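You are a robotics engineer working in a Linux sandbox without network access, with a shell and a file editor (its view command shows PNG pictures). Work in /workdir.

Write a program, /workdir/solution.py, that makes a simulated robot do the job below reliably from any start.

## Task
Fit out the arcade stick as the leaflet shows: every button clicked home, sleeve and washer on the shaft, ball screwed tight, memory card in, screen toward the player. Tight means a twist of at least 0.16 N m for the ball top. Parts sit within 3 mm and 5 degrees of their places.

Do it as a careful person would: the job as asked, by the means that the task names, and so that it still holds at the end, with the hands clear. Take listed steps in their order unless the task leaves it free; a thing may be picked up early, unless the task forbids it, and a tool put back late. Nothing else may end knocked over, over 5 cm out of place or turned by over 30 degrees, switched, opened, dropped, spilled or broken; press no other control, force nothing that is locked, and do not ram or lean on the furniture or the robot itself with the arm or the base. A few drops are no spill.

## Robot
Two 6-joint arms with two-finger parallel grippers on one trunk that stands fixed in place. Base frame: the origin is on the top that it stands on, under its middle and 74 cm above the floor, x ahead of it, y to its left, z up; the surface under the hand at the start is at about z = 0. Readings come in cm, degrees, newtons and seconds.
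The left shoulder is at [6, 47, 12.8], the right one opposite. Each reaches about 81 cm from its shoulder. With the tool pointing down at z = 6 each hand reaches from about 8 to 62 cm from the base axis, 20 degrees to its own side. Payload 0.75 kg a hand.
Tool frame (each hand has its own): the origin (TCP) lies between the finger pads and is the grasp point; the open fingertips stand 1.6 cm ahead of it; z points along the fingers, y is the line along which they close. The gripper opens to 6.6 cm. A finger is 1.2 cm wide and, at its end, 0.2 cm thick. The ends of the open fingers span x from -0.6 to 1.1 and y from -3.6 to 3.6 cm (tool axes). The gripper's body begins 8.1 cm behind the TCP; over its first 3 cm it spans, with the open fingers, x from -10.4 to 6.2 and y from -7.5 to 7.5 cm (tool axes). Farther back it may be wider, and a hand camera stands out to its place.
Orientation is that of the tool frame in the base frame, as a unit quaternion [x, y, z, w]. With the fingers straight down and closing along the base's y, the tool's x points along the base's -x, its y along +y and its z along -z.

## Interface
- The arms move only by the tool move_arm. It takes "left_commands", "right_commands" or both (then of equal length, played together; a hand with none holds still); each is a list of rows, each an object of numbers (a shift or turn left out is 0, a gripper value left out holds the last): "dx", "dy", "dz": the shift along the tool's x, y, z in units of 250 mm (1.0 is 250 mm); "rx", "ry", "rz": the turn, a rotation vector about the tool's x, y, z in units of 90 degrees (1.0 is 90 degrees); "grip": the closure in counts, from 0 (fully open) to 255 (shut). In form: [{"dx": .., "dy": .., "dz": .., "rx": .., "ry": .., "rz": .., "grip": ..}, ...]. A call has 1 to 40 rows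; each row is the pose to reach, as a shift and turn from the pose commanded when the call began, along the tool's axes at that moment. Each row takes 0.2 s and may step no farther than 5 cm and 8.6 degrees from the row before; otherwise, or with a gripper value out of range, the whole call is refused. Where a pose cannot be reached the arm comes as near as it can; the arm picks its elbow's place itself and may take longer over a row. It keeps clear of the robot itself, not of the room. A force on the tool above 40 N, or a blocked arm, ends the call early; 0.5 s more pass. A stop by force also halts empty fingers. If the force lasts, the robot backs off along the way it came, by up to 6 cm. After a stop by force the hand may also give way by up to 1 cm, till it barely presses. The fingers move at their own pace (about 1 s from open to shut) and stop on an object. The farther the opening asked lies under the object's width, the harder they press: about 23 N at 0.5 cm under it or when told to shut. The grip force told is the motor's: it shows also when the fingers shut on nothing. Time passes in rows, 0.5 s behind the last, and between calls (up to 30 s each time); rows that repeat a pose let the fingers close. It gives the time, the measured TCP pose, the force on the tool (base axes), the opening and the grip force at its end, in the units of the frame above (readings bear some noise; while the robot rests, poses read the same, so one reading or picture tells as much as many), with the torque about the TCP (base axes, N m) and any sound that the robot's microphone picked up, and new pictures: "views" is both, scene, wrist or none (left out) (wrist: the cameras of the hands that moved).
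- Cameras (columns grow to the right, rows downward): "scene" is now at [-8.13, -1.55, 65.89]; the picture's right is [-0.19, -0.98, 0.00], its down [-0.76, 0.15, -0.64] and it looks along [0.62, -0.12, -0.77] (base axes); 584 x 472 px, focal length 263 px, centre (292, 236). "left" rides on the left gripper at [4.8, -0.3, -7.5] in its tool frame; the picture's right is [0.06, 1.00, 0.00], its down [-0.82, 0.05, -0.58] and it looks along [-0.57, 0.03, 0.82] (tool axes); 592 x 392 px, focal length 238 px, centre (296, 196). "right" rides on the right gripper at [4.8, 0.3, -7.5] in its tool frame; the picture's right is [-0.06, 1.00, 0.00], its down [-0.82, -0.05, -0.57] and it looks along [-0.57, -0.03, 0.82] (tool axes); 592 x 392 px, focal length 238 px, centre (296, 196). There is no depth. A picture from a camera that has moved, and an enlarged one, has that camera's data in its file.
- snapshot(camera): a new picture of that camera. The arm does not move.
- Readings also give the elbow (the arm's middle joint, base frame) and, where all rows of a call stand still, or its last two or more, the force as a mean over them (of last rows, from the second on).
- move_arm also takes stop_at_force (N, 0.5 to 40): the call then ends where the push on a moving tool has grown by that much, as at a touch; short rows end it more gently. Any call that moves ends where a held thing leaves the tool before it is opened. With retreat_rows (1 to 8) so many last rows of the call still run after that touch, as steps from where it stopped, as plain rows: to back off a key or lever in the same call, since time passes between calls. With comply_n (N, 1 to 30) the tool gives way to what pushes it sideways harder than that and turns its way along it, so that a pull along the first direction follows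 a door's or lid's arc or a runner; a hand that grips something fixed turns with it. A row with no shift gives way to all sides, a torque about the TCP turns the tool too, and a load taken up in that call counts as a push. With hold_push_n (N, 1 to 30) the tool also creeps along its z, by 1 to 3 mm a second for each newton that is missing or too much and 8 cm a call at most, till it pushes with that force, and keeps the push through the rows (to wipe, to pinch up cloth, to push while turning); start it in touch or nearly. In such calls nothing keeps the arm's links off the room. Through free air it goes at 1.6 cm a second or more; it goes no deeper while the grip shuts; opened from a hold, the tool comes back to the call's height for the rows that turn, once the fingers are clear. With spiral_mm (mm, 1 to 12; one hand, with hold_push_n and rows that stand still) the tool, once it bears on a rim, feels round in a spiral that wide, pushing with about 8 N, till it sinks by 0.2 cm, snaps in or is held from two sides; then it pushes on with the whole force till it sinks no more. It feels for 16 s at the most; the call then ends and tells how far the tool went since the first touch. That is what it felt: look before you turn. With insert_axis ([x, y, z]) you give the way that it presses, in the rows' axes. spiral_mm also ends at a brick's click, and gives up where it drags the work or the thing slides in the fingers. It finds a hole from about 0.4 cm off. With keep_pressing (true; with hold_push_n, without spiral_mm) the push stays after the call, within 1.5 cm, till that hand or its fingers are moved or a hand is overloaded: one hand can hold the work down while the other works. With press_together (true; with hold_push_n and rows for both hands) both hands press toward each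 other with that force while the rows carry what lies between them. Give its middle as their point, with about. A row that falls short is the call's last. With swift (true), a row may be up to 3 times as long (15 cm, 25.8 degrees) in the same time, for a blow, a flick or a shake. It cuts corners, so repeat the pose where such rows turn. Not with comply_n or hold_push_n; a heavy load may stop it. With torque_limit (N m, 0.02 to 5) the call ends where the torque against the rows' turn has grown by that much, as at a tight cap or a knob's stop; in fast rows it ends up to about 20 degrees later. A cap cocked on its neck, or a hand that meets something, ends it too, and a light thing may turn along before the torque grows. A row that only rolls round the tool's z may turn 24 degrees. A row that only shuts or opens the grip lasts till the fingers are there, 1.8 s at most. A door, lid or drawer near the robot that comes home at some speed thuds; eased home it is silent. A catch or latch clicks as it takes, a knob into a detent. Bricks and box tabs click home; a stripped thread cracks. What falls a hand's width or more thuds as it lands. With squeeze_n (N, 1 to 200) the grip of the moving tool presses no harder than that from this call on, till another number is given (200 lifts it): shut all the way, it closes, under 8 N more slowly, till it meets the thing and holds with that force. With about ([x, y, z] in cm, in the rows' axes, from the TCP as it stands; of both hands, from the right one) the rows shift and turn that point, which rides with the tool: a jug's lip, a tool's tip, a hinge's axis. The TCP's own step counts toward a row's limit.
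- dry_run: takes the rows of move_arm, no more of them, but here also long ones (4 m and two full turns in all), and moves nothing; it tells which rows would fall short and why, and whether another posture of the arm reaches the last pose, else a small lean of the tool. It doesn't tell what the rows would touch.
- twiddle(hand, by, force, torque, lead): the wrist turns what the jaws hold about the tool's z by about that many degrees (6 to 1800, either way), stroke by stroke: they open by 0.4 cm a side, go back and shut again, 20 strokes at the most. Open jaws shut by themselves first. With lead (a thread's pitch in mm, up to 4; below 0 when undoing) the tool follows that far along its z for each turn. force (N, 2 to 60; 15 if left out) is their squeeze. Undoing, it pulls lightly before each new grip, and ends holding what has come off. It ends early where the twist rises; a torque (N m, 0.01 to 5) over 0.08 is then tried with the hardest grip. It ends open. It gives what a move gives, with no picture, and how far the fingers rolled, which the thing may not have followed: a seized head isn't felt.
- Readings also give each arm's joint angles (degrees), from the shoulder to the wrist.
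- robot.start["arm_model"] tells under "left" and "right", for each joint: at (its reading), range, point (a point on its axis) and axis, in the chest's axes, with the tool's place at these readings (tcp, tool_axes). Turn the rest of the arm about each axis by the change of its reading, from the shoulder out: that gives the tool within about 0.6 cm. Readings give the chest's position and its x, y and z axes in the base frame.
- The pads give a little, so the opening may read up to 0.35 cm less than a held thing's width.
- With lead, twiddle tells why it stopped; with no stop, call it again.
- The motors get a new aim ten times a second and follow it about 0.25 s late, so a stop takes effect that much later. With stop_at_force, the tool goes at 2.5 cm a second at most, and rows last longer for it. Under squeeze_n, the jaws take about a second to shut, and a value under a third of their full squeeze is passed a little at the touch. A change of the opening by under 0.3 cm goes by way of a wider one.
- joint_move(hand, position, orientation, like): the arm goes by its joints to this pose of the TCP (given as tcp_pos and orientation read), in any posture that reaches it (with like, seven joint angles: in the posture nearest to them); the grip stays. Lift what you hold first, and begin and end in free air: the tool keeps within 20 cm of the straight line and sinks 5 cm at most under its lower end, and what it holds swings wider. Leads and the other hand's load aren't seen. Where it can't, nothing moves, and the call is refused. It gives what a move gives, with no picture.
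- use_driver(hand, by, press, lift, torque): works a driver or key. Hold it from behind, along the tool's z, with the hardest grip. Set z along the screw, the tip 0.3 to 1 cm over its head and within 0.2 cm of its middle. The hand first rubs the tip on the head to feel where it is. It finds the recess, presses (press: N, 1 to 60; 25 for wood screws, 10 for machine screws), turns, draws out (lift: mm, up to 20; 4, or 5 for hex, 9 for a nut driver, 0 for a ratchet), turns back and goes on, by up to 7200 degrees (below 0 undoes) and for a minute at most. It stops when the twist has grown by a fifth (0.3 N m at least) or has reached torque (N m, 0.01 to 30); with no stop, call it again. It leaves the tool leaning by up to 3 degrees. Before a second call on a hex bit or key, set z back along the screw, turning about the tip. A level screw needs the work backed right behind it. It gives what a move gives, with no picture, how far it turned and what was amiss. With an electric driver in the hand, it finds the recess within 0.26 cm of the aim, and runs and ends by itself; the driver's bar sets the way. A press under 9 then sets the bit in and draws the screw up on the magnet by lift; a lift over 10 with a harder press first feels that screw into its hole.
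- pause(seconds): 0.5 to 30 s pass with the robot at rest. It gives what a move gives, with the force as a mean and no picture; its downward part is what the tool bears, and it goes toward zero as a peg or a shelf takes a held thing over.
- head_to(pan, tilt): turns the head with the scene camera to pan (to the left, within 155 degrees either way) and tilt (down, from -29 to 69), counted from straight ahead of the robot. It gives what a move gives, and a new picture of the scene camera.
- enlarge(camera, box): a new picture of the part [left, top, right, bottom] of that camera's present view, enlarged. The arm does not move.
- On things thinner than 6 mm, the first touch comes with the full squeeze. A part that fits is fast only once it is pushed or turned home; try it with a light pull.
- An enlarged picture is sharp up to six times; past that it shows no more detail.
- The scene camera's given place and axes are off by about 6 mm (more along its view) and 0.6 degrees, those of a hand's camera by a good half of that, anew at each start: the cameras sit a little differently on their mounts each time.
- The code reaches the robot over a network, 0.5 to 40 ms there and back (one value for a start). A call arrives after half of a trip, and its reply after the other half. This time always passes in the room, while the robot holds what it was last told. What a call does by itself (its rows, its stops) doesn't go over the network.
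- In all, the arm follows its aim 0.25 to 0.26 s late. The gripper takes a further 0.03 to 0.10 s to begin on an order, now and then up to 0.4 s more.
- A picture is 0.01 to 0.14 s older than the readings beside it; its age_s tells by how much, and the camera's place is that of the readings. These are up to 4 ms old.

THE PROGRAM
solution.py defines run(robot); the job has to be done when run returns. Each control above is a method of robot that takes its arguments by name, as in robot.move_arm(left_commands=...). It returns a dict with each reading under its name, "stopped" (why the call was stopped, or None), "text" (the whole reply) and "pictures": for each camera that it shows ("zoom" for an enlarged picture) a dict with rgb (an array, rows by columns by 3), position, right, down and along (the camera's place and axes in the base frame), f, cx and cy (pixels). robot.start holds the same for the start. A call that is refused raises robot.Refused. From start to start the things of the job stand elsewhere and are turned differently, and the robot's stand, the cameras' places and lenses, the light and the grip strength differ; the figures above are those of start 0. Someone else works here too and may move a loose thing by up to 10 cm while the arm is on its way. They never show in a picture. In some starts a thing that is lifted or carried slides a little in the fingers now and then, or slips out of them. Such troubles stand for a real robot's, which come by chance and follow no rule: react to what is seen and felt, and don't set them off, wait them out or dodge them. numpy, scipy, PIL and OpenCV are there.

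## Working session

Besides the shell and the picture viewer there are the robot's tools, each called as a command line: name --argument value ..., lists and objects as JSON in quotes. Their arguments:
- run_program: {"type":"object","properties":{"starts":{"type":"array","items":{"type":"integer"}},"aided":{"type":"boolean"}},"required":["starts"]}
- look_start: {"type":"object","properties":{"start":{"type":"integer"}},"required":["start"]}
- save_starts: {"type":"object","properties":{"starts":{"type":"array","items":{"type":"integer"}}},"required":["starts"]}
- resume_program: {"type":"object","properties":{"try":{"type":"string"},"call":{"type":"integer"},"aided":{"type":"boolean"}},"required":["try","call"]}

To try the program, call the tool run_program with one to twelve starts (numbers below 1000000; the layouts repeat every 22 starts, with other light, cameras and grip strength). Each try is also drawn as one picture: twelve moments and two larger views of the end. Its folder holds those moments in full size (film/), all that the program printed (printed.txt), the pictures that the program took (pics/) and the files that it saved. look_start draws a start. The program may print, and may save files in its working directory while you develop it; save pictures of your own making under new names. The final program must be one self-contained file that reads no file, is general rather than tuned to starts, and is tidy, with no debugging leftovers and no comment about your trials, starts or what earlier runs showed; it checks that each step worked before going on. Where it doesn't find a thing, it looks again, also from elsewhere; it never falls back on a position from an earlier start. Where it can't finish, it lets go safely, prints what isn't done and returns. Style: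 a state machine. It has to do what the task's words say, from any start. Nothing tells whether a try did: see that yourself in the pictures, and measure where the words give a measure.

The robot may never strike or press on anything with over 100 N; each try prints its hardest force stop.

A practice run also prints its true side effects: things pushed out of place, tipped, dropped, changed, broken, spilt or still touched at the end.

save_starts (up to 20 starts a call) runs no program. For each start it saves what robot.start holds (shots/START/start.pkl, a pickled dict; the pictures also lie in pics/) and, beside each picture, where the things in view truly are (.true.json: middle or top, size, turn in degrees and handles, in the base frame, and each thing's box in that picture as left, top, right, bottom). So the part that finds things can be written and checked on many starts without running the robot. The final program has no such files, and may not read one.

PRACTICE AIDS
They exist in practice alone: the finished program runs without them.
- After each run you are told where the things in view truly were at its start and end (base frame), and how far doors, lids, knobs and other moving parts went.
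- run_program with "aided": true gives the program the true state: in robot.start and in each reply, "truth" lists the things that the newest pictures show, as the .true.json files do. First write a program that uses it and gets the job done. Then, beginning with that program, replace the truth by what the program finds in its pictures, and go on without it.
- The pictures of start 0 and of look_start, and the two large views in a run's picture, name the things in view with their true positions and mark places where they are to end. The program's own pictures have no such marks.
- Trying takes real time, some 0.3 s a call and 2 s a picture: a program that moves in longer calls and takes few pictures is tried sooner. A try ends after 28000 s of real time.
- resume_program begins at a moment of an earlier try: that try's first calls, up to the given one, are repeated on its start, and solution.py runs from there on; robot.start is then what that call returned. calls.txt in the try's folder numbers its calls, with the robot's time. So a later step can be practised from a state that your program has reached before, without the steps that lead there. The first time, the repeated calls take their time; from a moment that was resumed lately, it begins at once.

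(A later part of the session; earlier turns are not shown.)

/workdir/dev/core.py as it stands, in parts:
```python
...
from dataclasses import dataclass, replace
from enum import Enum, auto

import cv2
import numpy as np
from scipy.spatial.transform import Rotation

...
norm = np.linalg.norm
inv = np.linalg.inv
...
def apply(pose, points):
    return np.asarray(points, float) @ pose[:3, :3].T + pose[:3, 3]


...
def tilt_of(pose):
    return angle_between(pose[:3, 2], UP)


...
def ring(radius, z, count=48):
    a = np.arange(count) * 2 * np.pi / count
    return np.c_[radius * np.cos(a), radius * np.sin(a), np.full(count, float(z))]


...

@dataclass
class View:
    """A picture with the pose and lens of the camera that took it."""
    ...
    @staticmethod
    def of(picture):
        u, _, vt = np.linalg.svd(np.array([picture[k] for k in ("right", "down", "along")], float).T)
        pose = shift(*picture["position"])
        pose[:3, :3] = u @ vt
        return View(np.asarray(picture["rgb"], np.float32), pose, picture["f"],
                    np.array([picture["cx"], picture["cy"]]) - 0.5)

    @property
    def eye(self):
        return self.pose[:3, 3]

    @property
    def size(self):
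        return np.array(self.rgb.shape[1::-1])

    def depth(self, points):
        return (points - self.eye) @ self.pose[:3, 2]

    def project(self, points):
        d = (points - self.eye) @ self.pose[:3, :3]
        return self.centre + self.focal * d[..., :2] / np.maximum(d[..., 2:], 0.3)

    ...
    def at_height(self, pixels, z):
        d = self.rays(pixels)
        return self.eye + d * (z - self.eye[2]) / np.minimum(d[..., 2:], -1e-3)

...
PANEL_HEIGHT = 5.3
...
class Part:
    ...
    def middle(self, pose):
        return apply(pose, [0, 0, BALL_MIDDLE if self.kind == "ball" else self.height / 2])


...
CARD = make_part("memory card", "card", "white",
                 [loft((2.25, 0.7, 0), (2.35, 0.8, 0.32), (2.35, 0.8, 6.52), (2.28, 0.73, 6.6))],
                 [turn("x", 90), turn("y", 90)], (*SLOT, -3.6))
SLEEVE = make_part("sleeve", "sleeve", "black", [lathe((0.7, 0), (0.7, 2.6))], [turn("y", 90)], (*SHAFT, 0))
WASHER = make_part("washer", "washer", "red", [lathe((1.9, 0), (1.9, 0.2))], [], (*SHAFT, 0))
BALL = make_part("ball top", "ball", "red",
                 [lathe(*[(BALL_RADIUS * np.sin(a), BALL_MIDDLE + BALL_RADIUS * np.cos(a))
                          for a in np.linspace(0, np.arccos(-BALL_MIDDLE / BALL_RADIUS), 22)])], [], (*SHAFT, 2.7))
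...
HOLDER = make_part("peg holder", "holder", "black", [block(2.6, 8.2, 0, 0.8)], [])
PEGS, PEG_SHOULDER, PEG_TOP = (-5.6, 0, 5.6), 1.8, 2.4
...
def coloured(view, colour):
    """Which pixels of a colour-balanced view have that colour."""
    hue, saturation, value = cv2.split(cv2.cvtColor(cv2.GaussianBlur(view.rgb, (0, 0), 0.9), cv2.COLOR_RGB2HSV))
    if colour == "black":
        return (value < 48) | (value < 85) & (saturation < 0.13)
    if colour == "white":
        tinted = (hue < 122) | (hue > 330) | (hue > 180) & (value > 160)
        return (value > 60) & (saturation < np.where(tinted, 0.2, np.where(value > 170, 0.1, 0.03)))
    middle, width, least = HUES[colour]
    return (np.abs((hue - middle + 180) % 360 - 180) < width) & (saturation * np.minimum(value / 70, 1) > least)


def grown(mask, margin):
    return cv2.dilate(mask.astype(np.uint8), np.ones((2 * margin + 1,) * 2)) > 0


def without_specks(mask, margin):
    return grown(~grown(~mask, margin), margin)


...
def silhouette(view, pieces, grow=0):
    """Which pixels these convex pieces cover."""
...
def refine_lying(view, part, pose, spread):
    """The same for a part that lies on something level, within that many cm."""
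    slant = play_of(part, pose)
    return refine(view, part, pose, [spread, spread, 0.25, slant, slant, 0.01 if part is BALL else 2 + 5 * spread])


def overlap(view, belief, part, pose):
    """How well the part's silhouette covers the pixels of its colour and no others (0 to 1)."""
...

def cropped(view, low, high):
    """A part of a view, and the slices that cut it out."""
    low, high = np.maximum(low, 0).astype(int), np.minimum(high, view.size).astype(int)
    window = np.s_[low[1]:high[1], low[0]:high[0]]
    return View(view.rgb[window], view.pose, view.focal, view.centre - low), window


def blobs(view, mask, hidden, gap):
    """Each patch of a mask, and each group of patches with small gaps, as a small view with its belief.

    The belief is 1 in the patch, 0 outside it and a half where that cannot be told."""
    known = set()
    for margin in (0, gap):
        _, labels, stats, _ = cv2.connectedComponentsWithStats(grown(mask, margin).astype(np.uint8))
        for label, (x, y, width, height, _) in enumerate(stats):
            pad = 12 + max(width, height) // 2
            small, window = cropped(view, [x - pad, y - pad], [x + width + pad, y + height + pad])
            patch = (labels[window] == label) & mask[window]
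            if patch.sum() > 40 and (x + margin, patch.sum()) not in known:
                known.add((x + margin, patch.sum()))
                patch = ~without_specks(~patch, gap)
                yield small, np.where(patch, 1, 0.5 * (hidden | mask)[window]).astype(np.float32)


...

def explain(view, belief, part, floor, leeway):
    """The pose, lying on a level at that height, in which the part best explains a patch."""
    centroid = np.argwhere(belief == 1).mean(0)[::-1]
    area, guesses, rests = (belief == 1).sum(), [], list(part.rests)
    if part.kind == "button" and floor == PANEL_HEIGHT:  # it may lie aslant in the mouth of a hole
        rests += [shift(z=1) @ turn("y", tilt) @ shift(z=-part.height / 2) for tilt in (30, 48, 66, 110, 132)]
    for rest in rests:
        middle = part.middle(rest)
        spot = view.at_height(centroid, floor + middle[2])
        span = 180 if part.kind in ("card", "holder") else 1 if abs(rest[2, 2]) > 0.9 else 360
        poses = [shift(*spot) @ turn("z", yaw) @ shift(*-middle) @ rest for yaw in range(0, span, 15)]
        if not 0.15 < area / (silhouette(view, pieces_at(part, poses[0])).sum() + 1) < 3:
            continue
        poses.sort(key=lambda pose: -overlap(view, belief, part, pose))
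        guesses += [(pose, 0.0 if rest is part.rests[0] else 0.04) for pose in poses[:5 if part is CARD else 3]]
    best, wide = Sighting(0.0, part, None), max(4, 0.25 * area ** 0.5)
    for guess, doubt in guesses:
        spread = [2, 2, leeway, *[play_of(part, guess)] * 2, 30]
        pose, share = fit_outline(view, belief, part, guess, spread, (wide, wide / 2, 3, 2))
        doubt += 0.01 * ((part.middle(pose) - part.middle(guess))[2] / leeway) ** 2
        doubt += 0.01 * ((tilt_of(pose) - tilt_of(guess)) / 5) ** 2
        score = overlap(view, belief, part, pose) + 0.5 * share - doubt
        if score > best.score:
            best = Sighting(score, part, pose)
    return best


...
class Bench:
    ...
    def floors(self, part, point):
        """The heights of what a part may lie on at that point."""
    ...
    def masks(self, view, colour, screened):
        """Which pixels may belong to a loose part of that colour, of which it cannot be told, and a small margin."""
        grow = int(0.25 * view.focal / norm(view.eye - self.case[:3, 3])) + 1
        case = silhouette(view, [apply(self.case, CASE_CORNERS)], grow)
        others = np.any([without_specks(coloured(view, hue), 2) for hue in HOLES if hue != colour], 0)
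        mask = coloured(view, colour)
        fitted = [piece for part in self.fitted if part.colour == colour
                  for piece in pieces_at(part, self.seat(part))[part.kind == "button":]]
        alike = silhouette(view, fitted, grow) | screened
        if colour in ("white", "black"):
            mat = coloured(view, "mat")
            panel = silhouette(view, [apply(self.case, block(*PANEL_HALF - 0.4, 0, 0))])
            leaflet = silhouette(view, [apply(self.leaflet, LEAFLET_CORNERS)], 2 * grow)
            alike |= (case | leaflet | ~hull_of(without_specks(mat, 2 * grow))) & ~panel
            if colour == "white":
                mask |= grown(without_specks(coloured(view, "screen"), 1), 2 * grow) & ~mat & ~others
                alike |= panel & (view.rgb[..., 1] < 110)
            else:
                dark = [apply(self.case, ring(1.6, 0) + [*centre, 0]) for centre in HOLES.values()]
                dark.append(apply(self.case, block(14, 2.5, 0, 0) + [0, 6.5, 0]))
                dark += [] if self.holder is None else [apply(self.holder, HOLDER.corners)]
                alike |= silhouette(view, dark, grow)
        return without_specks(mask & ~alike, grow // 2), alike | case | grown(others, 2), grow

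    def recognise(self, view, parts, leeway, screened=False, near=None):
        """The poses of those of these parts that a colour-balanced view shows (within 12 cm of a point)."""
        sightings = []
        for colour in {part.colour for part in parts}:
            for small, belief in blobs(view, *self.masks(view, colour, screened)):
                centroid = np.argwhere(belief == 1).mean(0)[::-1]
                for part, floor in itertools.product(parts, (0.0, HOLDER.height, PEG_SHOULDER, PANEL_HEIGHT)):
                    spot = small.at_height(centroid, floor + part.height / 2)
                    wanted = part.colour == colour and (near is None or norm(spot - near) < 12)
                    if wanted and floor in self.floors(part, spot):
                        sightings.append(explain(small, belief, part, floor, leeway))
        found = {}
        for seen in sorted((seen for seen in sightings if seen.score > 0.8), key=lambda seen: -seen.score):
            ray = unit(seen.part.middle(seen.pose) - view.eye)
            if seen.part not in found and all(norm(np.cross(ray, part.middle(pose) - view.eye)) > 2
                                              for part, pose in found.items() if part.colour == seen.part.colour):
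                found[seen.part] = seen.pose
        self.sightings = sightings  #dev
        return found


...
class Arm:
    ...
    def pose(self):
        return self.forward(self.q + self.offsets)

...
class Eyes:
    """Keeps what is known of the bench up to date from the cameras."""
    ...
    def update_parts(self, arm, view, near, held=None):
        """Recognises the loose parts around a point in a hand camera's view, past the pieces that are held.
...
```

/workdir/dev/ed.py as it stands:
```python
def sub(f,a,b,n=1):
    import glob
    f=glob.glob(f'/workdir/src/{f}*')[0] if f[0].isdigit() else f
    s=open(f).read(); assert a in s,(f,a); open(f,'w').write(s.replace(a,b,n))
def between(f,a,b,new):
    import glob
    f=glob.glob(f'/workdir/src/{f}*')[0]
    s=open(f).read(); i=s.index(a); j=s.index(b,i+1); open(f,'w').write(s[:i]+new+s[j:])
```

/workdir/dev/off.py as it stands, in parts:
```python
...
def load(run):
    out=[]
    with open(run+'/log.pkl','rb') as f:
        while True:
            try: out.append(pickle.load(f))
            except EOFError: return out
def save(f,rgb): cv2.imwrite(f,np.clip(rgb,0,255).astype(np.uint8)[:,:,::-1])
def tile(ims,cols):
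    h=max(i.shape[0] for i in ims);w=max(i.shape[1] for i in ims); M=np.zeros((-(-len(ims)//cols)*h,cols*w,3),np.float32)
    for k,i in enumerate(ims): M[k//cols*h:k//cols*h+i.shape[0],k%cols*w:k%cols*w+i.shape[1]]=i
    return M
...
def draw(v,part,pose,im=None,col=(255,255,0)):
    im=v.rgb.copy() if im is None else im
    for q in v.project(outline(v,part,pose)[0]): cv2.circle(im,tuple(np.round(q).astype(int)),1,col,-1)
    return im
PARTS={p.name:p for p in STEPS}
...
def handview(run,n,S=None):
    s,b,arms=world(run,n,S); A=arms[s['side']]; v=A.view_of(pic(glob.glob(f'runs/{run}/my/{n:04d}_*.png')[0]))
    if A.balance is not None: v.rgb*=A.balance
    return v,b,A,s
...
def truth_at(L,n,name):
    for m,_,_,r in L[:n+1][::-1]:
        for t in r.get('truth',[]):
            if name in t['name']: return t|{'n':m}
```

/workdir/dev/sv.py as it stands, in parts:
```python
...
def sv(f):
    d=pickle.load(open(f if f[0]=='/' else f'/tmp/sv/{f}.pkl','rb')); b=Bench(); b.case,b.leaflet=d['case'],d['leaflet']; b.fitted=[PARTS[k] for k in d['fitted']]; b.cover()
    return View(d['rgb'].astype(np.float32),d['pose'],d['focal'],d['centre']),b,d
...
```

View /tmp/m1.png

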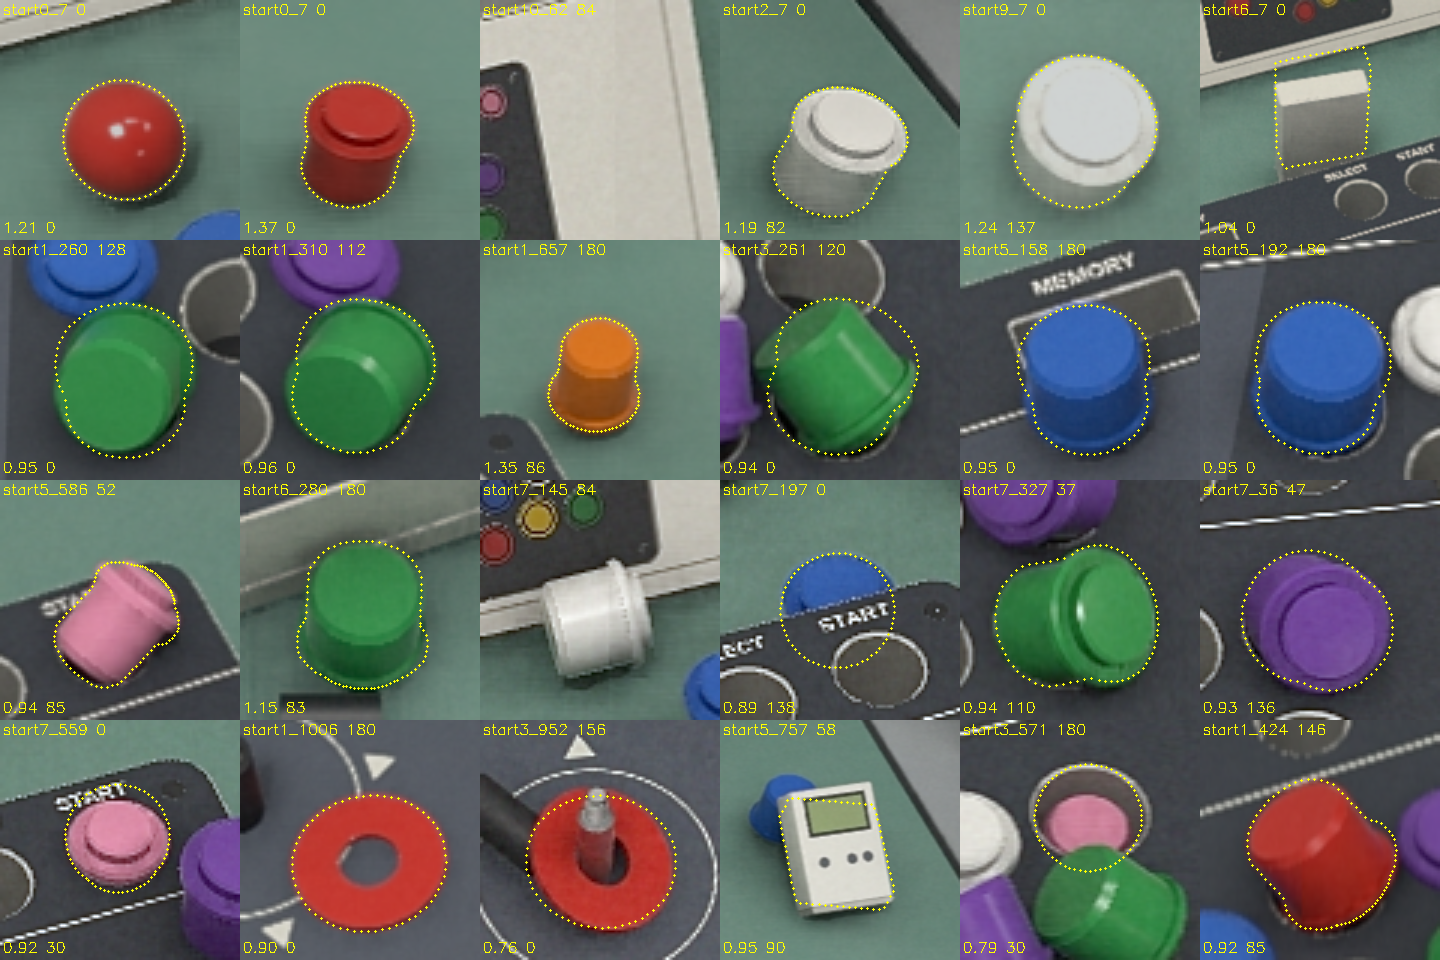

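```bash
cd /workdir && cat > /tmp/e.py <<'E'
from ed import *
sub('10','from scipy.spatial.transform import Rotation','from scipy.spatial import ConvexHull\nfrom scipy.spatial.transform import Rotation')
sub('10','from enum import Enum, auto\n','from enum import Enum, auto\nfrom functools import cached_property\n')
sub('30','''    @property
    def corners(self):
        return np.vstack(self.pieces)
''','''    @cached_property
    def corners(self):
        return np.vstack(self.pieces)

    @cached_property
    def faces(self):
        """For each piece, the planes that bound it."""
        return [np.unique(ConvexHull(piece).equations.round(5), axis=0) for piece in self.pieces]
''')
sub('30','''def cropped(view''','''def shading(view, belief, part, pose):
    """How much of the light and shade in a patch the directions of the part's surface explain (0 to 1)."""
    pixels = np.argwhere(~grown(belief < 1, 1))
    pixels = pixels[::len(pixels) // 500 + 1]
    eye, rays = apply(inv(pose), view.eye), view.rays(pixels[:, ::-1]) @ pose[:3, :3]
    depth, normals = np.full(len(rays), np.inf), np.zeros((len(rays), 3))
    for planes in part.faces:
        rate = rays @ planes[:, :3].T
        way = -(planes @ [*eye, 1]) / (rate + 1e-12)
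        entry = np.where(rate < 0, way, -np.inf)
        hit = entry.max(1) < np.minimum(depth, np.where(rate > 0, way, np.inf).min(1))
        depth[hit], normals[hit] = entry.max(1)[hit], planes[entry.argmax(1)[hit], :3] @ pose[:3, :3].T
    light, normals = view.rgb[tuple(pixels[depth < np.inf].T)].max(1), normals[depth < np.inf]
    if len(light) < 30:
        return 0.0
    lamps = np.c_[np.ones(len(light)), normals[:, 2] + 1, (normals @ ring(0.6, 0.8, 6).T).clip(0)]
    return 1 - nnls(lamps, light)[1] ** 2 / (len(light) * light.var() + 1)


def cropped(view''')
sub('10','from scipy.spatial import ConvexHull','from scipy.optimize import nnls\nfrom scipy.spatial import ConvexHull')
between('30','def blobs(','@dataclass\nclass Sighting','''def blobs(view, mask, gap):
    """Each patch of a mask, and each group of patches with small gaps: a small view, its slices and the patch."""
    known = set()
    for margin in (0, gap):
        _, labels, stats, _ = cv2.connectedComponentsWithStats(grown(mask, margin).astype(np.uint8))
        for label, (x, y, width, height, _) in enumerate(stats):
            pad = 12 + max(width, height) // 2
            small, window = cropped(view, [x - pad, y - pad], [x + width + pad, y + height + pad])
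            patch = (labels[window] == label) & mask[window]
            if patch.sum() > 40 and (x + margin, patch.sum()) not in known:
                known.add((x + margin, patch.sum()))
                yield small, window, ~without_specks(~patch, gap)


''')
sub('30','''    """The pose, lying on a level at that height, in which the part best explains a patch."""''','''    """The pose, lying on a level at that height, in which the part best explains a patch.

    The belief is 1 in the patch, 0 outside it and a half where that cannot be told."""''')
sub('30','''        score = overlap(view, belief, part, pose) + 0.5 * share - doubt
''','''        score = overlap(view, belief, part, pose) + 0.5 * share + SHADE * shading(view, belief, part, pose) - doubt
        ALL.append((part.name, floor, round(tilt_of(guess)), tilt_of(pose), part.middle(pose), overlap(view, belief, part, pose), share, shading(view, belief, part, pose), doubt))  #dev
''')
sub('30','def explain(','SHADE = 0.3; ALL = []  #dev\ndef explain(')
sub('30','alike | case | grown(others, 2), grow','alike | grown(others, 2), case, grow')
between('30','            for small, belief in blobs(','        found = {}','''            mask, unclear, case, gap = self.masks(view, colour, screened)
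            for small, window, patch in blobs(view, mask, gap):
                centroid = np.argwhere(patch).mean(0)[::-1]
                for part, floor in itertools.product(parts, (0.0, HOLDER.height, PEG_SHOULDER, PANEL_HEIGHT)):
                    spot = small.at_height(centroid, floor + part.height / 2)
                    wanted = part.colour == colour and (near is None or norm(spot - near) < 12)
                    if wanted and floor in self.floors(part, spot):
                        hidden = unclear[window] | mask[window] | case[window] & (floor < PANEL_HEIGHT)
                        sightings.append(explain(small, np.maximum(patch, np.float32(0.5) * hidden), part, floor, leeway))
''')
E
./py /tmp/e.py; cat > dev/svall.py <<'E'
from sv import *
def job(f):
    v,b,d=sv(f); b.holder=b.recognise(v,[HOLDER],0.1).get(HOLDER); core.ALL.clear()
    cols={PARTS[k].colour for k in d['T']}
    b.recognise(v,[p for p in b.unfitted if p.colour in cols],0.1)
    return os.path.basename(f)[:-4],d['T'],d['e0'],list(core.ALL)
from multiprocessing import Pool
cv2.setNumThreads(1)
with Pool() as P_: pickle.dump(P_.map(job,sorted(glob.glob('/tmp/sv/*.pkl')),1),open('/tmp/svall.pkl','wb'))
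E
time ./py dev/svall.py
cat > /tmp/a.py <<'E'
from off import *
R=pickle.load(open('/tmp/svall.pkl','rb'))
for W in (0,0.2,0.3,0.5,0.8):
  bad=[];marg=[]
  for f,T,e0,A in R:
    for k,t in T.items():
        c=np.array(t['centre'])+e0; p=PARTS[k]
        H=[a for a in A if norm((a[4]-c)[:2])<2.5 and PARTS[a[0]].colour==p.colour]
        def right(a):
            x,y=a[3],t['tilt']
            if p in(SLEEVE,CARD,WASHER): x,y=min(x,180-x),min(y,180-y)
            return a[0]==k and (p is BALL or abs(x-y)<12) and norm(a[4]-c)<.9
        sc=lambda a:a[5]+.5*a[6]+W*a[7]-a[8]
        r=max([a for a in H if right(a)],key=sc,default=None); w=max([a for a in H if not right(a)],key=sc,default=None)
        if r and w:
            marg.append(sc(r)-sc(w))
            if marg[-1]<.02: bad.append(f"  {f} {k} {t['tilt']} right {r[3]:.0f} {np.array(r[5:])} wrong {w[0][:5]} {w[3]:.0f} z{w[4][2]-c[2]:.1f} {np.array(w[5:])}")
  marg=np.array(marg); print(W,len(marg),(marg<0).sum(),(marg<.03).sum())
  if W==0.3: print('\n'.join(bad))
E
./py /tmp/a.py
```

```text
0 160 14 25
0.2 160 6 10
0.3 160 6 9
  027_start0_7 memory card 0 right 0 [0.58 0.08 0.46 0.  ] wrong memor 0 z-0.9 [0.89 0.7  0.85 0.01]
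  027_start10_7 memory card 0 right 0 [0.95 0.61 0.48 0.  ] wrong memor 0 z-0.8 [0.94 0.65 0.49 0.  ]
  027_start9_7 memory card 0 right 0 [0.82 0.28 0.81 0.  ] wrong memor 0 z-0.9 [0.86 0.56 0.94 0.01]
  031_start1_424 red button 146 right 143 [0.95 0.68 0.62 0.06] wrong red b 90 z-0.3 [0.94 0.69 0.53 0.05]
  031_start1_739 memory card 90 right 90 [0.92 0.3  0.56 0.04] wrong memor 90 z-0.8 [0.92 0.3  0.51 0.04]
  031_start1_94 purple button 84 right 76 [0.8  0.35 0.75 0.07] wrong purpl 79 z-0.9 [0.81 0.8  0.79 0.06]
  031_start3_297 green button 119 right 112 [0.77 0.4  0.58 0.04] wrong green 101 z-0.8 [0.82 0.34 0.69 0.07]
  031_start3_392 red button 84 right 90 [0.91 0.67 0.59 0.05] wrong red b 86 z-0.9 [0.93 0.86 0.84 0.05]
0.5 160 6 7
0.8 160 6 7
real	1m49.213s
user	3m5.131s
sys	0m27.575s
```

```bash
cd /workdir && sed -i "s/c=np.array(t\['centre'\])+e0;/c=np.array(t['centre'])+e0*[1,1,0];/; s/W==0.3/W==0.5/" /tmp/a.py && cat >> /tmp/a.py <<'E'
W=.5; lo=[];fa=[]
for f,T,e0,A in R:
    for k,t in T.items():
        c=np.array(t['centre'])+e0*[1,1,0]; p=PARTS[k]
        r=max([a for a in A if a[0]==k and norm(a[4]-c)<1.2],key=sc,default=None)
        if r is None or sc(r)<1.35: print('low',f,k,t['tilt'],r and (round(sc(r),2),round(r[3]),np.array(r[5:])))
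    if len(T)>5:
        fa+=[(round(sc(a),2),f,a[0],a[4],np.array(a[5:])) for a in A if all(norm((a[4]-t['centre']-e0)[:2])>3 for t in T.values())]
for x in sorted(fa,key=lambda x:-x[0])[:12]: print(x)
E
./py /tmp/a.py
```

```text
0 235 27 45
0.2 235 7 13
0.3 235 4 10
0.5 235 2 4
  031_start1_363 yellow button 132 right 133 [0.97 0.75 0.78 0.04] wrong yello 132 z1.0 [0.97 0.73 0.77 0.05]
  031_start3_297 green button 119 right 112 [0.77 0.4  0.58 0.04] wrong green 101 z-0.0 [0.82 0.34 0.69 0.07]
  031_start6_835 washer 0 right 1 [0.84 0.82 0.05 0.  ] wrong washe 0 z0.9 [0.86 0.74 0.08 0.01]
  031_start6_886 ball top 117 right 0 [0.94 0.79 0.86 0.01] wrong ball  0 z-0.9 [0.96 0.92 0.86 0.  ]
0.8 235 2 5
low 027_start0_7 sleeve 0 (np.float64(1.28), 0, array([0.82, 0.93, 0.  , 0.  ]))
low 027_start10_62 white button 84 None
low 027_start10_7 sleeve 0 None
low 027_start29_7 sleeve 0 (np.float64(1.22), 0, array([0.8 , 0.84, 0.  , 0.  ]))
low 027_start2_7 sleeve 0 (np.float64(1.24), 0, array([0.81, 0.87, 0.  , 0.  ]))
low 027_start4_323 sleeve 0 (np.float64(1.14), 0, array([0.75, 0.78, 0.  , 0.  ]))
low 027_start4_7 sleeve 0 (np.float64(1.16), 0, array([0.76, 0.79, 0.  , 0.  ]))
low 027_start4_7 washer 0 (np.float64(1.29), 0, array([0.82, 0.88, 0.06, 0.  ]))
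low 027_start6_7 memory card 0 (np.float64(1.32), 0, array([0.89, 0.24, 0.61, 0.  ]))
low 027_start6_7 sleeve 0 (np.float64(0.84), 0, array([0.73, 0.22, 0.  , 0.  ]))
low 027_start6_7 washer 0 (np.float64(1.21), 0, array([0.77, 0.88, 0.01, 0.  ]))
low 027_start8_7 sleeve 0 (np.float64(1.22), 0, array([0.77, 0.9 , 0.  , 0.  ]))
low 027_start8_7 washer 0 (np.float64(1.23), 0, array([0.8 , 0.8 , 0.06, 0.  ]))
low 027_start9_7 washer 0 (np.float64(1.35), 0, array([0.84, 0.91, 0.12, 0.  ]))
low 031_start10_505 memory card 90 (np.float64(1.34), 90, array([0.96, 0.65, 0.18, 0.04]))
low 031_start10_605 sleeve 0 (np.float64(1.16), 0, array([0.79, 0.66, 0.08, 0.  ]))
low 031_start10_7 sleeve 0 None
low 031_start10_7 washer 0 (np.float64(1.34), 0, array([0.83, 0.92, 0.1 , 0.  ]))
low 031_start1_150 white button 64 (np.float64(1.14), 66, array([0.93, 0.  , 0.49, 0.04]))
low 031_start1_7 sleeve 0 (np.float64(1.18), 0, array([0.75, 0.86, 0.  , 0.  ]))
low 031_start1_7 washer 0 (np.float64(1.28), 0, array([0.83, 0.84, 0.07, 0.01]))
low 031_start1_739 memory card 90 (np.float64(1.3), 90, array([0.92, 0.3 , 0.56, 0.04]))
low 031_start3_297 green button 119 (np.float64(1.26), 101, array([0.82, 0.34, 0.69, 0.07]))
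low 031_start3_338 yellow button 84 None
low 031_start3_571 pink button 180 None
low 031_start3_7 sleeve 0 (np.float64(1.24), 0, array([0.78, 0.92, 0.  , 0.  ]))
low 031_start3_86 white button 0 (np.float64(1.1), 108, array([0.91, 0.11, 0.35, 0.04]))
low 031_start3_952 washer 156 (np.float64(0.91), 0, array([0.74, 0.34, 0.  , 0.  ]))
low 031_start5_691 memory card 90 (np.float64(1.15), 90, array([0.9 , 0.45, 0.16, 0.05]))
low 031_start5_7 sleeve 0 (np.float64(0.87), 0, array([0.73, 0.28, 0.  , 0.  ]))
low 031_start5_7 washer 0 (np.float64(1.31), 0, array([0.83, 0.89, 0.06, 0.  ]))
low 031_start5_757 memory card 58 (np.float64(0.74), 90, array([0.74, 0.08, 0.  , 0.04]))
low 031_start5_893 washer 17 (np.float64(1.22), 15, array([0.87, 0.82, 0.09, 0.1 ]))
low 031_start6_7 sleeve 0 (np.float64(0.96), 0, array([0.73, 0.46, 0.  , 0.  ]))
low 031_start6_7 washer 0 (np.float64(1.23), 0, array([0.77, 0.9 , 0.02, 0.  ]))
low 031_start6_795 washer 0 (np.float64(1.22), 0, array([0.78, 0.88, 0.01, 0.  ]))
low 031_start6_835 washer 0 (np.float64(1.28), 1, array([0.84, 0.82, 0.05, 0.  ]))
low 031_start7_1049 washer 180 (np.float64(1.34), 1, array([0.94, 0.79, 0.02, 0.  ]))
low 031_start7_145 white button 84 None
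low 031_start7_197 blue button 0 (np.float64(1.02), 87, array([0.76, 0.16, 0.44, 0.04]))
low 031_start7_559 pink button 0 None
low 031_start7_670 memory card 90 (np.float64(0.87), 90, array([0.84, 0.  , 0.15, 0.04]))
low 031_start7_7 sleeve 0 (np.float64(1.28), 0, array([0.82, 0.91, 0.  , 0.  ]))
(np.float64(0.98), '031_start6_7', 'memory card', array([ 47.73, -25.34,   0.8 ]), array([0.9 , 0.16, 0.08, 0.04]))
(np.float64(0.96), '027_start6_7', 'memory card', array([ 47.55, -25.29,   0.81]), array([0.9 , 0.17, 0.04, 0.04]))
(np.float64(0.96), '031_start6_7', 'memory card', array([ 47.57, -25.16,   0.81]), array([0.9 , 0.15, 0.05, 0.04]))
(np.float64(0.94), '027_start6_7', 'memory card', array([ 47.59, -25.17,   0.82]), array([0.9 , 0.11, 0.05, 0.04]))
(np.float64(0.91), '031_start6_7', 'memory card', array([ 47.66, -24.34,   2.35]), array([0.69, 0.16, 0.37, 0.04]))
(np.float64(0.86), '027_start6_7', 'memory card', array([ 47.58, -25.11,   0.81]), array([0.82, 0.06, 0.08, 0.04]))
(np.float64(0.84), '027_start4_7', 'memory card', array([ 45.74, -15.99,   3.3 ]), array([0.6 , 0.25, 0.24, 0.  ]))
(np.float64(0.81), '027_start29_7', 'sleeve', array([ 22.17, -27.61,   1.3 ]), array([0.72, 0.  , 0.19, 0.  ]))
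(np.float64(0.76), '031_start10_7', 'sleeve', array([ 14.49, -26.04,   1.3 ]), array([0.69, 0.  , 0.14, 0.  ]))
(np.float64(0.75), '027_start10_7', 'sleeve', array([ 14.44, -26.02,   1.3 ]), array([0.75, 0.  , 0.  , 0.  ]))
(np.float64(0.73), '027_start8_7', 'sleeve', array([ 36.81, -29.37,   0.7 ]), array([0.77, 0.  , 0.01, 0.04]))
(np.float64(0.73), '027_start8_7', 'sleeve', array([ 36.81, -29.37,   0.7 ]), array([0.77, 0.  , 0.01, 0.04]))
```

```bash
cd /workdir && cat > /tmp/a.py <<'E'
from sv import *
ims=[]
for f in ['027_start6_7','031_start5_7','027_start0_7','027_start9_7','031_start1_7','027_start4_7']:
    v,b,d=sv(f); c=v.project(np.array(d['T']['sleeve']['centre'])+d['e0']*[1,1,0]); w,_=cropped(v,c-30,c+30)
    h,s,val=cv2.split(cv2.cvtColor(cv2.GaussianBlur(w.rgb,(0,0),.9),cv2.COLOR_RGB2HSV))
    ims+=[cv2.resize(x.astype(np.float32),None,fx=4,fy=4,interpolation=0) for x in (w.rgb*1.8,coloured(w,'black')[...,None]*np.full(3,255),np.dstack([val<60,val<72,val<84])*255)]
save('/tmp/m1.png',tile(ims,6))
E
rm -f /tmp/m?.png; ./py /tmp/a.py
```

```text
(no output)
```

View /tmp/m1.png

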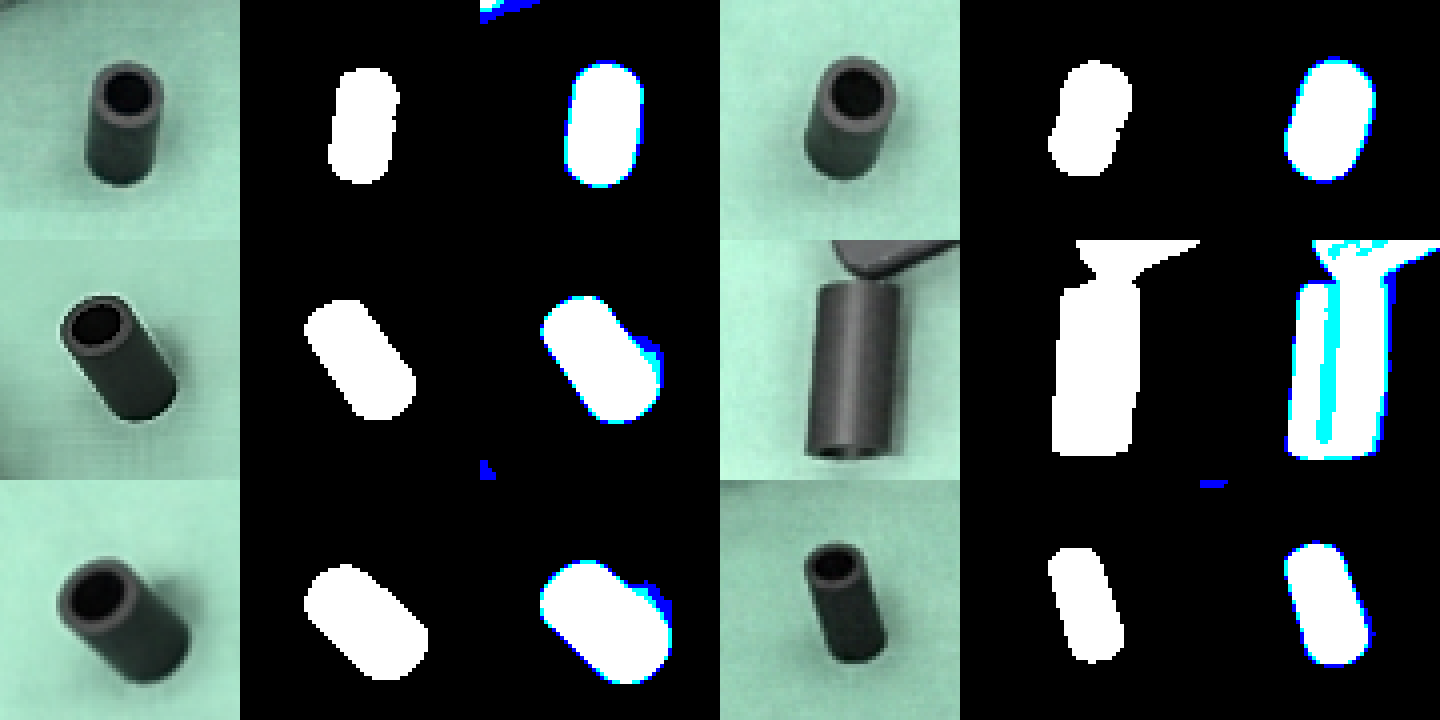

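```bash
cd /workdir && cat > /tmp/e.py <<'E'
from ed import *
sub('30','(value < 48) | (value < 85)','(value < 61) | (value < 85)')
sub('30','''                alike |= panel & (view.rgb[..., 1] < 110)
''','''                mask &= ~panel | (view.rgb[..., 1] > 100)
''')
sub('30','''                alike |= silhouette(view, dark, grow)
''','''                alike |= silhouette(view, dark, grow)
                mask &= ~panel | (cv2.GaussianBlur(view.rgb[..., 2], (0, 0), 0.9) < 48)
''')
sub('30','0.5 * share + SHADE * shading(view, belief, part, pose) - doubt','(share + shading(view, belief, part, pose)) / 2 - doubt')
sub('30','SHADE = 0.3; ','')
sub('30','seen.score > 0.8','seen.score > 0.9')
E
./py /tmp/e.py; time ./py dev/sv.py '*'
```

```text
027_start10_62 white button MISSING [55.8, -26.3, 1.9] 84
027_start10_7 sleeve MISSING [46.5, 3.3, 1.3] 0
027_start4_323 sleeve e0.6 a90 [49.4, -2.7, 1.3] 0
031_start10_7 sleeve MISSING [46.5, 3.3, 1.3] 0
031_start3_297 green button e0.2 a-18 [23.7, -24.9, 6.3] 119
031_start3_338 yellow button MISSING [-52.8, -79.0, -72.4] 84
031_start3_571 pink button e1.2 a-43 [27.6, -26.0, 3.2] 180
031_start3_952 washer e0.5 a-24 [26.5, -8.2, 6.1] 156
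031_start5_757 memory card e1.5 a32 [43.2, -48.3, 2.3] 58
031_start6_38 purple button e0.2 a-11 [30.1, -24.6, 6.8] 91
031_start6_886 ball top e0.8 a0 [47.6, 0.9, 2.4] 117
031_start7_145 white button MISSING [47.1, -23.4, 1.6] 84
031_start7_197 blue button e0.4 a87 [38.8, -24.8, 1.5] 0
031_start7_559 pink button e1.6 a0 [33.9, -23.9, 4.7] 0

real	1m44.396s
user	2m58.441s
sys	0m26.240s
```

```bash
cd /workdir && time ./py dev/chk_all.py h 027 031
```

```text
027_start0 15 (0.9s each)
027_start10 2 (1.3s each)
027_start2 12 (0.8s each)
027_start29 13 (0.8s each)
   305 memory card MISSING e31.4 a90 [5.6, -8.4, 3.3] 0
   500 ball top MISSING e0.9 a0 [36.9, 13.8, 1.6] 0
027_start4 13 (0.6s each)
   316 sleeve MISSING e13.0 a90 [49.4, -2.7, 1.3] 0
   413 ball top  e2.6 a0 [13.7, -10.1, 1.6] 0
027_start6 10 (0.7s each)
027_start8 13 (0.6s each)
   392 ball top MISSING e0.4 a0 [49.4, -9.2, 1.6] 0
027_start9 12 (0.8s each)
031_start1 35 (1.1s each)
   87 purple button MISSING e6.6 a0 [43.0, -38.3, 1.6] 84
   365 yellow button MISSING e0.8 a-47 [24.8, -14.7, 6.2] 132
031_start10 26 (0.9s each)
   261 green button MISSING e0.3 a-0 [26.3, -33.2, 1.6] 85
   507 memory card MISSING e0.4 a-0 [39.0, -12.2, 0.8] 90
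   598 sleeve MISSING e28.4 a90 [46.5, 3.3, 1.3] 0
   709 ball top  e9.1 a0 [42.3, -6.8, 1.6] 0
031_start3 33 (1.3s each)
   38 purple button  e0.2 a17 [27.6, -25.7, 6.2] 46
   154 blue button  e0.0 a11 [26.6, -18.0, 6.2] 38
   575 pink button  e0.2 a-180 [27.6, -26.0, 3.2] 180
   693 orange button  e13.3 a3 [56.1, -43.4, 1.3] 84
   791 memory card MISSING e0.5 a-0 [6.7, -15.0, 2.4] 90
   883 sleeve MISSING e10.5 a-90 [27.9, -6.1, 6.0] 90
   985 ball top MISSING e62.4 a0 [42.2, 4.4, 1.6] 0
031_start5 29 (1.1s each)
   37 purple button MISSING e0.5 a41 [28.5, -22.8, 6.2] 44
   89 white button MISSING e5.0 a0 [35.7, -26.7, 6.8] 0
   747 memory card  e0.5 a32 [43.2, -48.3, 2.3] 58
031_start6 27 (1.1s each)
   40 purple button MISSING e0.6 a-6 [30.1, -24.6, 6.8] 91
   282 green button MISSING e0.7 a-95 [21.3, -17.4, 1.5] 180
031_start7 38 (1.0s each)
   329 green button MISSING e0.4 a48 [24.2, -21.7, 6.2] 37
   1083 ball top MISSING e0.3 a0 [36.9, 13.8, 1.6] 0

real	2m25.761s
user	4m13.994s
sys	0m21.418s
```

```bash
cd /workdir && cat > dev/hshow.py <<'E'
"""crops of wide locates with the best hypotheses"""
from off import *
core.note=lambda *a:None
ims=[]
for a in sys.argv[1:]:
    run,n=a.split(':'); n=int(n); v,b,A,s=handview(run,n); A.opening=6.6; p=PARTS[s['part']]; core.ALL.clear(); before=b.loose.get(p)
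    t=truth_at(load('runs/'+run),n,p.name); c=np.array(t['centre'])
    sh=Eyes(None,b).update_parts(A,v,c); sc=lambda a:a[5]+.5*a[6]+.5*a[7]-a[8]
    print(a,p.name,t['centre'],t['tilt'],'share',sh.get(p),'old',before is not None and round(refine_lying(v,p,before,.7)[1],2))
    for h in sorted([h for h in core.ALL if norm(h[4]-c)<4],key=lambda h:-sc(h))[:2]: print('    ',h[0],h[1],round(h[3]),h[4],round(sc(h),2),np.array(h[5:]))
    q=v.project(c); h=(3.2 if p is not CARD else 5.5)*v.focal/norm(c-v.eye); w,_=cropped(v,q-h,q+h); z=140/h; w=View(cv2.resize(w.rgb,None,fx=z,fy=z),w.pose,w.focal*z,(w.centre+.5)*z-.5)
    im=(w.rgb/255).clip(0,1)**.8*255; S=[x for x in b.sightings if x.pose is not None and norm(x.part.middle(x.pose)-c)<4]
    if S: x=max(S,key=lambda s:s.score); draw(w,x.part,x.pose,im); draw(w,x.part,refine_lying(v,x.part,x.pose,.2)[0],im,(0,255,255))
    cv2.putText(im,f"{a[4:]} {t['tilt']}",(2,14),0,.5,(255,255,0)); ims.append(im)
save('/tmp/m1.png',tile(ims,5))
E
rm -f /tmp/m?.png; ./py dev/hshow.py 027_start29:500 027_start8:392 031_start7:1083 031_start1:365 031_start10:261 031_start10:507 031_start3:791 031_start5:37 031_start6:40 031_start6:282 031_start7:329 031_start3:38 031_start3:154 031_start5:89 027_start4:413
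```

```text
027_start29:500 ball top [36.9, 13.8, 1.6] 0 share None old 0.14
027_start8:392 ball top [49.4, -9.2, 1.6] 0 share None old 0.09
031_start7:1083 ball top [36.9, 13.8, 1.6] 0 share None old 0.09
031_start1:365 yellow button [24.8, -14.7, 6.2] 132 share None old 0.19
     yellow button 5.3 132 [ 24.48 -14.5    6.29] 1.4 [0.98 0.18 0.74 0.04]
     yellow button 5.3 88 [ 24.79 -15.07   6.2 ] 1.2 [0.95 0.17 0.53 0.1 ]
031_start10:261 green button [26.3, -33.2, 1.6] 85 share None old 0.51
     green button 0.0 136 [ 26.24 -33.81   0.88] 1.12 [0.83 0.44 0.42 0.15]
     green button 0.0 135 [ 26.22 -33.83   0.85] 1.11 [0.84 0.42 0.43 0.15]
031_start10:507 memory card [39.0, -12.2, 0.8] 90 share None old 0.52
     memory card 0.0 90 [ 39.34 -12.46   0.58] 1.22 [0.97 0.58 0.01 0.05]
     memory card 0.0 90 [ 39.35 -12.46   0.59] 1.21 [0.97 0.55 0.   0.05]
031_start3:791 memory card [6.7, -15.0, 2.4] 90 share None old 0.0
031_start5:37 purple button [28.5, -22.8, 6.2] 44 share None old 0.38
     purple button 5.3 45 [ 28.27 -22.35   6.09] 1.27 [0.9  0.37 0.47 0.05]
     purple button 5.3 64 [ 28.35 -22.8    6.46] 1.25 [0.88 0.26 0.56 0.04]
031_start6:40 purple button [30.1, -24.6, 6.8] 91 share None old 0.53
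     purple button 5.3 104 [ 30.28 -24.13   6.2 ] 1.28 [0.88 0.39 0.51 0.06]
     purple button 5.3 89 [ 29.68 -24.4    6.69] 1.25 [0.85 0.35 0.55 0.05]
031_start6:282 green button [21.3, -17.4, 1.5] 180 share None old 0.53
     green button 0.0 92 [ 22.   -18.09   1.67] 1.19 [0.89 0.18 0.56 0.06]
     green button 0.0 85 [ 22.12 -17.94   1.63] 1.11 [0.88 0.11 0.44 0.04]
031_start7:329 green button [24.2, -21.7, 6.2] 37 share None old 0.33
     purple button 5.3 53 [ 28.16 -21.71   6.01] 1.38 [0.95 0.51 0.45 0.06]
     purple button 5.3 52 [ 28.17 -21.71   6.01] 1.36 [0.95 0.51 0.42 0.06]
031_start3:38 purple button [27.6, -25.7, 6.2] 46 share 0.53125 old 0.28
     purple button 5.3 66 [ 27.63 -25.75   6.3 ] 1.18 [0.95 0.37 0.17 0.04]
     sleeve 5.3 90 [ 29.95 -26.57   6.  ] 1.14 [0.86 0.   0.64 0.04]
031_start3:154 blue button [26.6, -18.0, 6.2] 38 share 0.671875 old 0.43
     blue button 5.3 49 [ 26.61 -18.02   6.1 ] 1.21 [0.89 0.46 0.26 0.04]
     blue button 5.3 50 [ 26.58 -18.     6.15] 1.2 [0.89 0.5  0.23 0.04]
031_start5:89 white button [35.7, -26.7, 6.8] 0 share None old 0.05
     white button 5.3 70 [ 35.5  -25.75   6.29] 0.95 [0.89 0.05 0.16 0.05]
     white button 5.3 66 [ 35.54 -25.21   6.3 ] 0.92 [0.76 0.   0.4  0.04]
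027_start4:413 ball top [13.7, -10.1, 1.6] 0 share 1.0 old 0.31
     ball top 0.0 0 [15.1  -8.17 -0.18] 1.52 [0.95 0.92 0.9  0.33]
```

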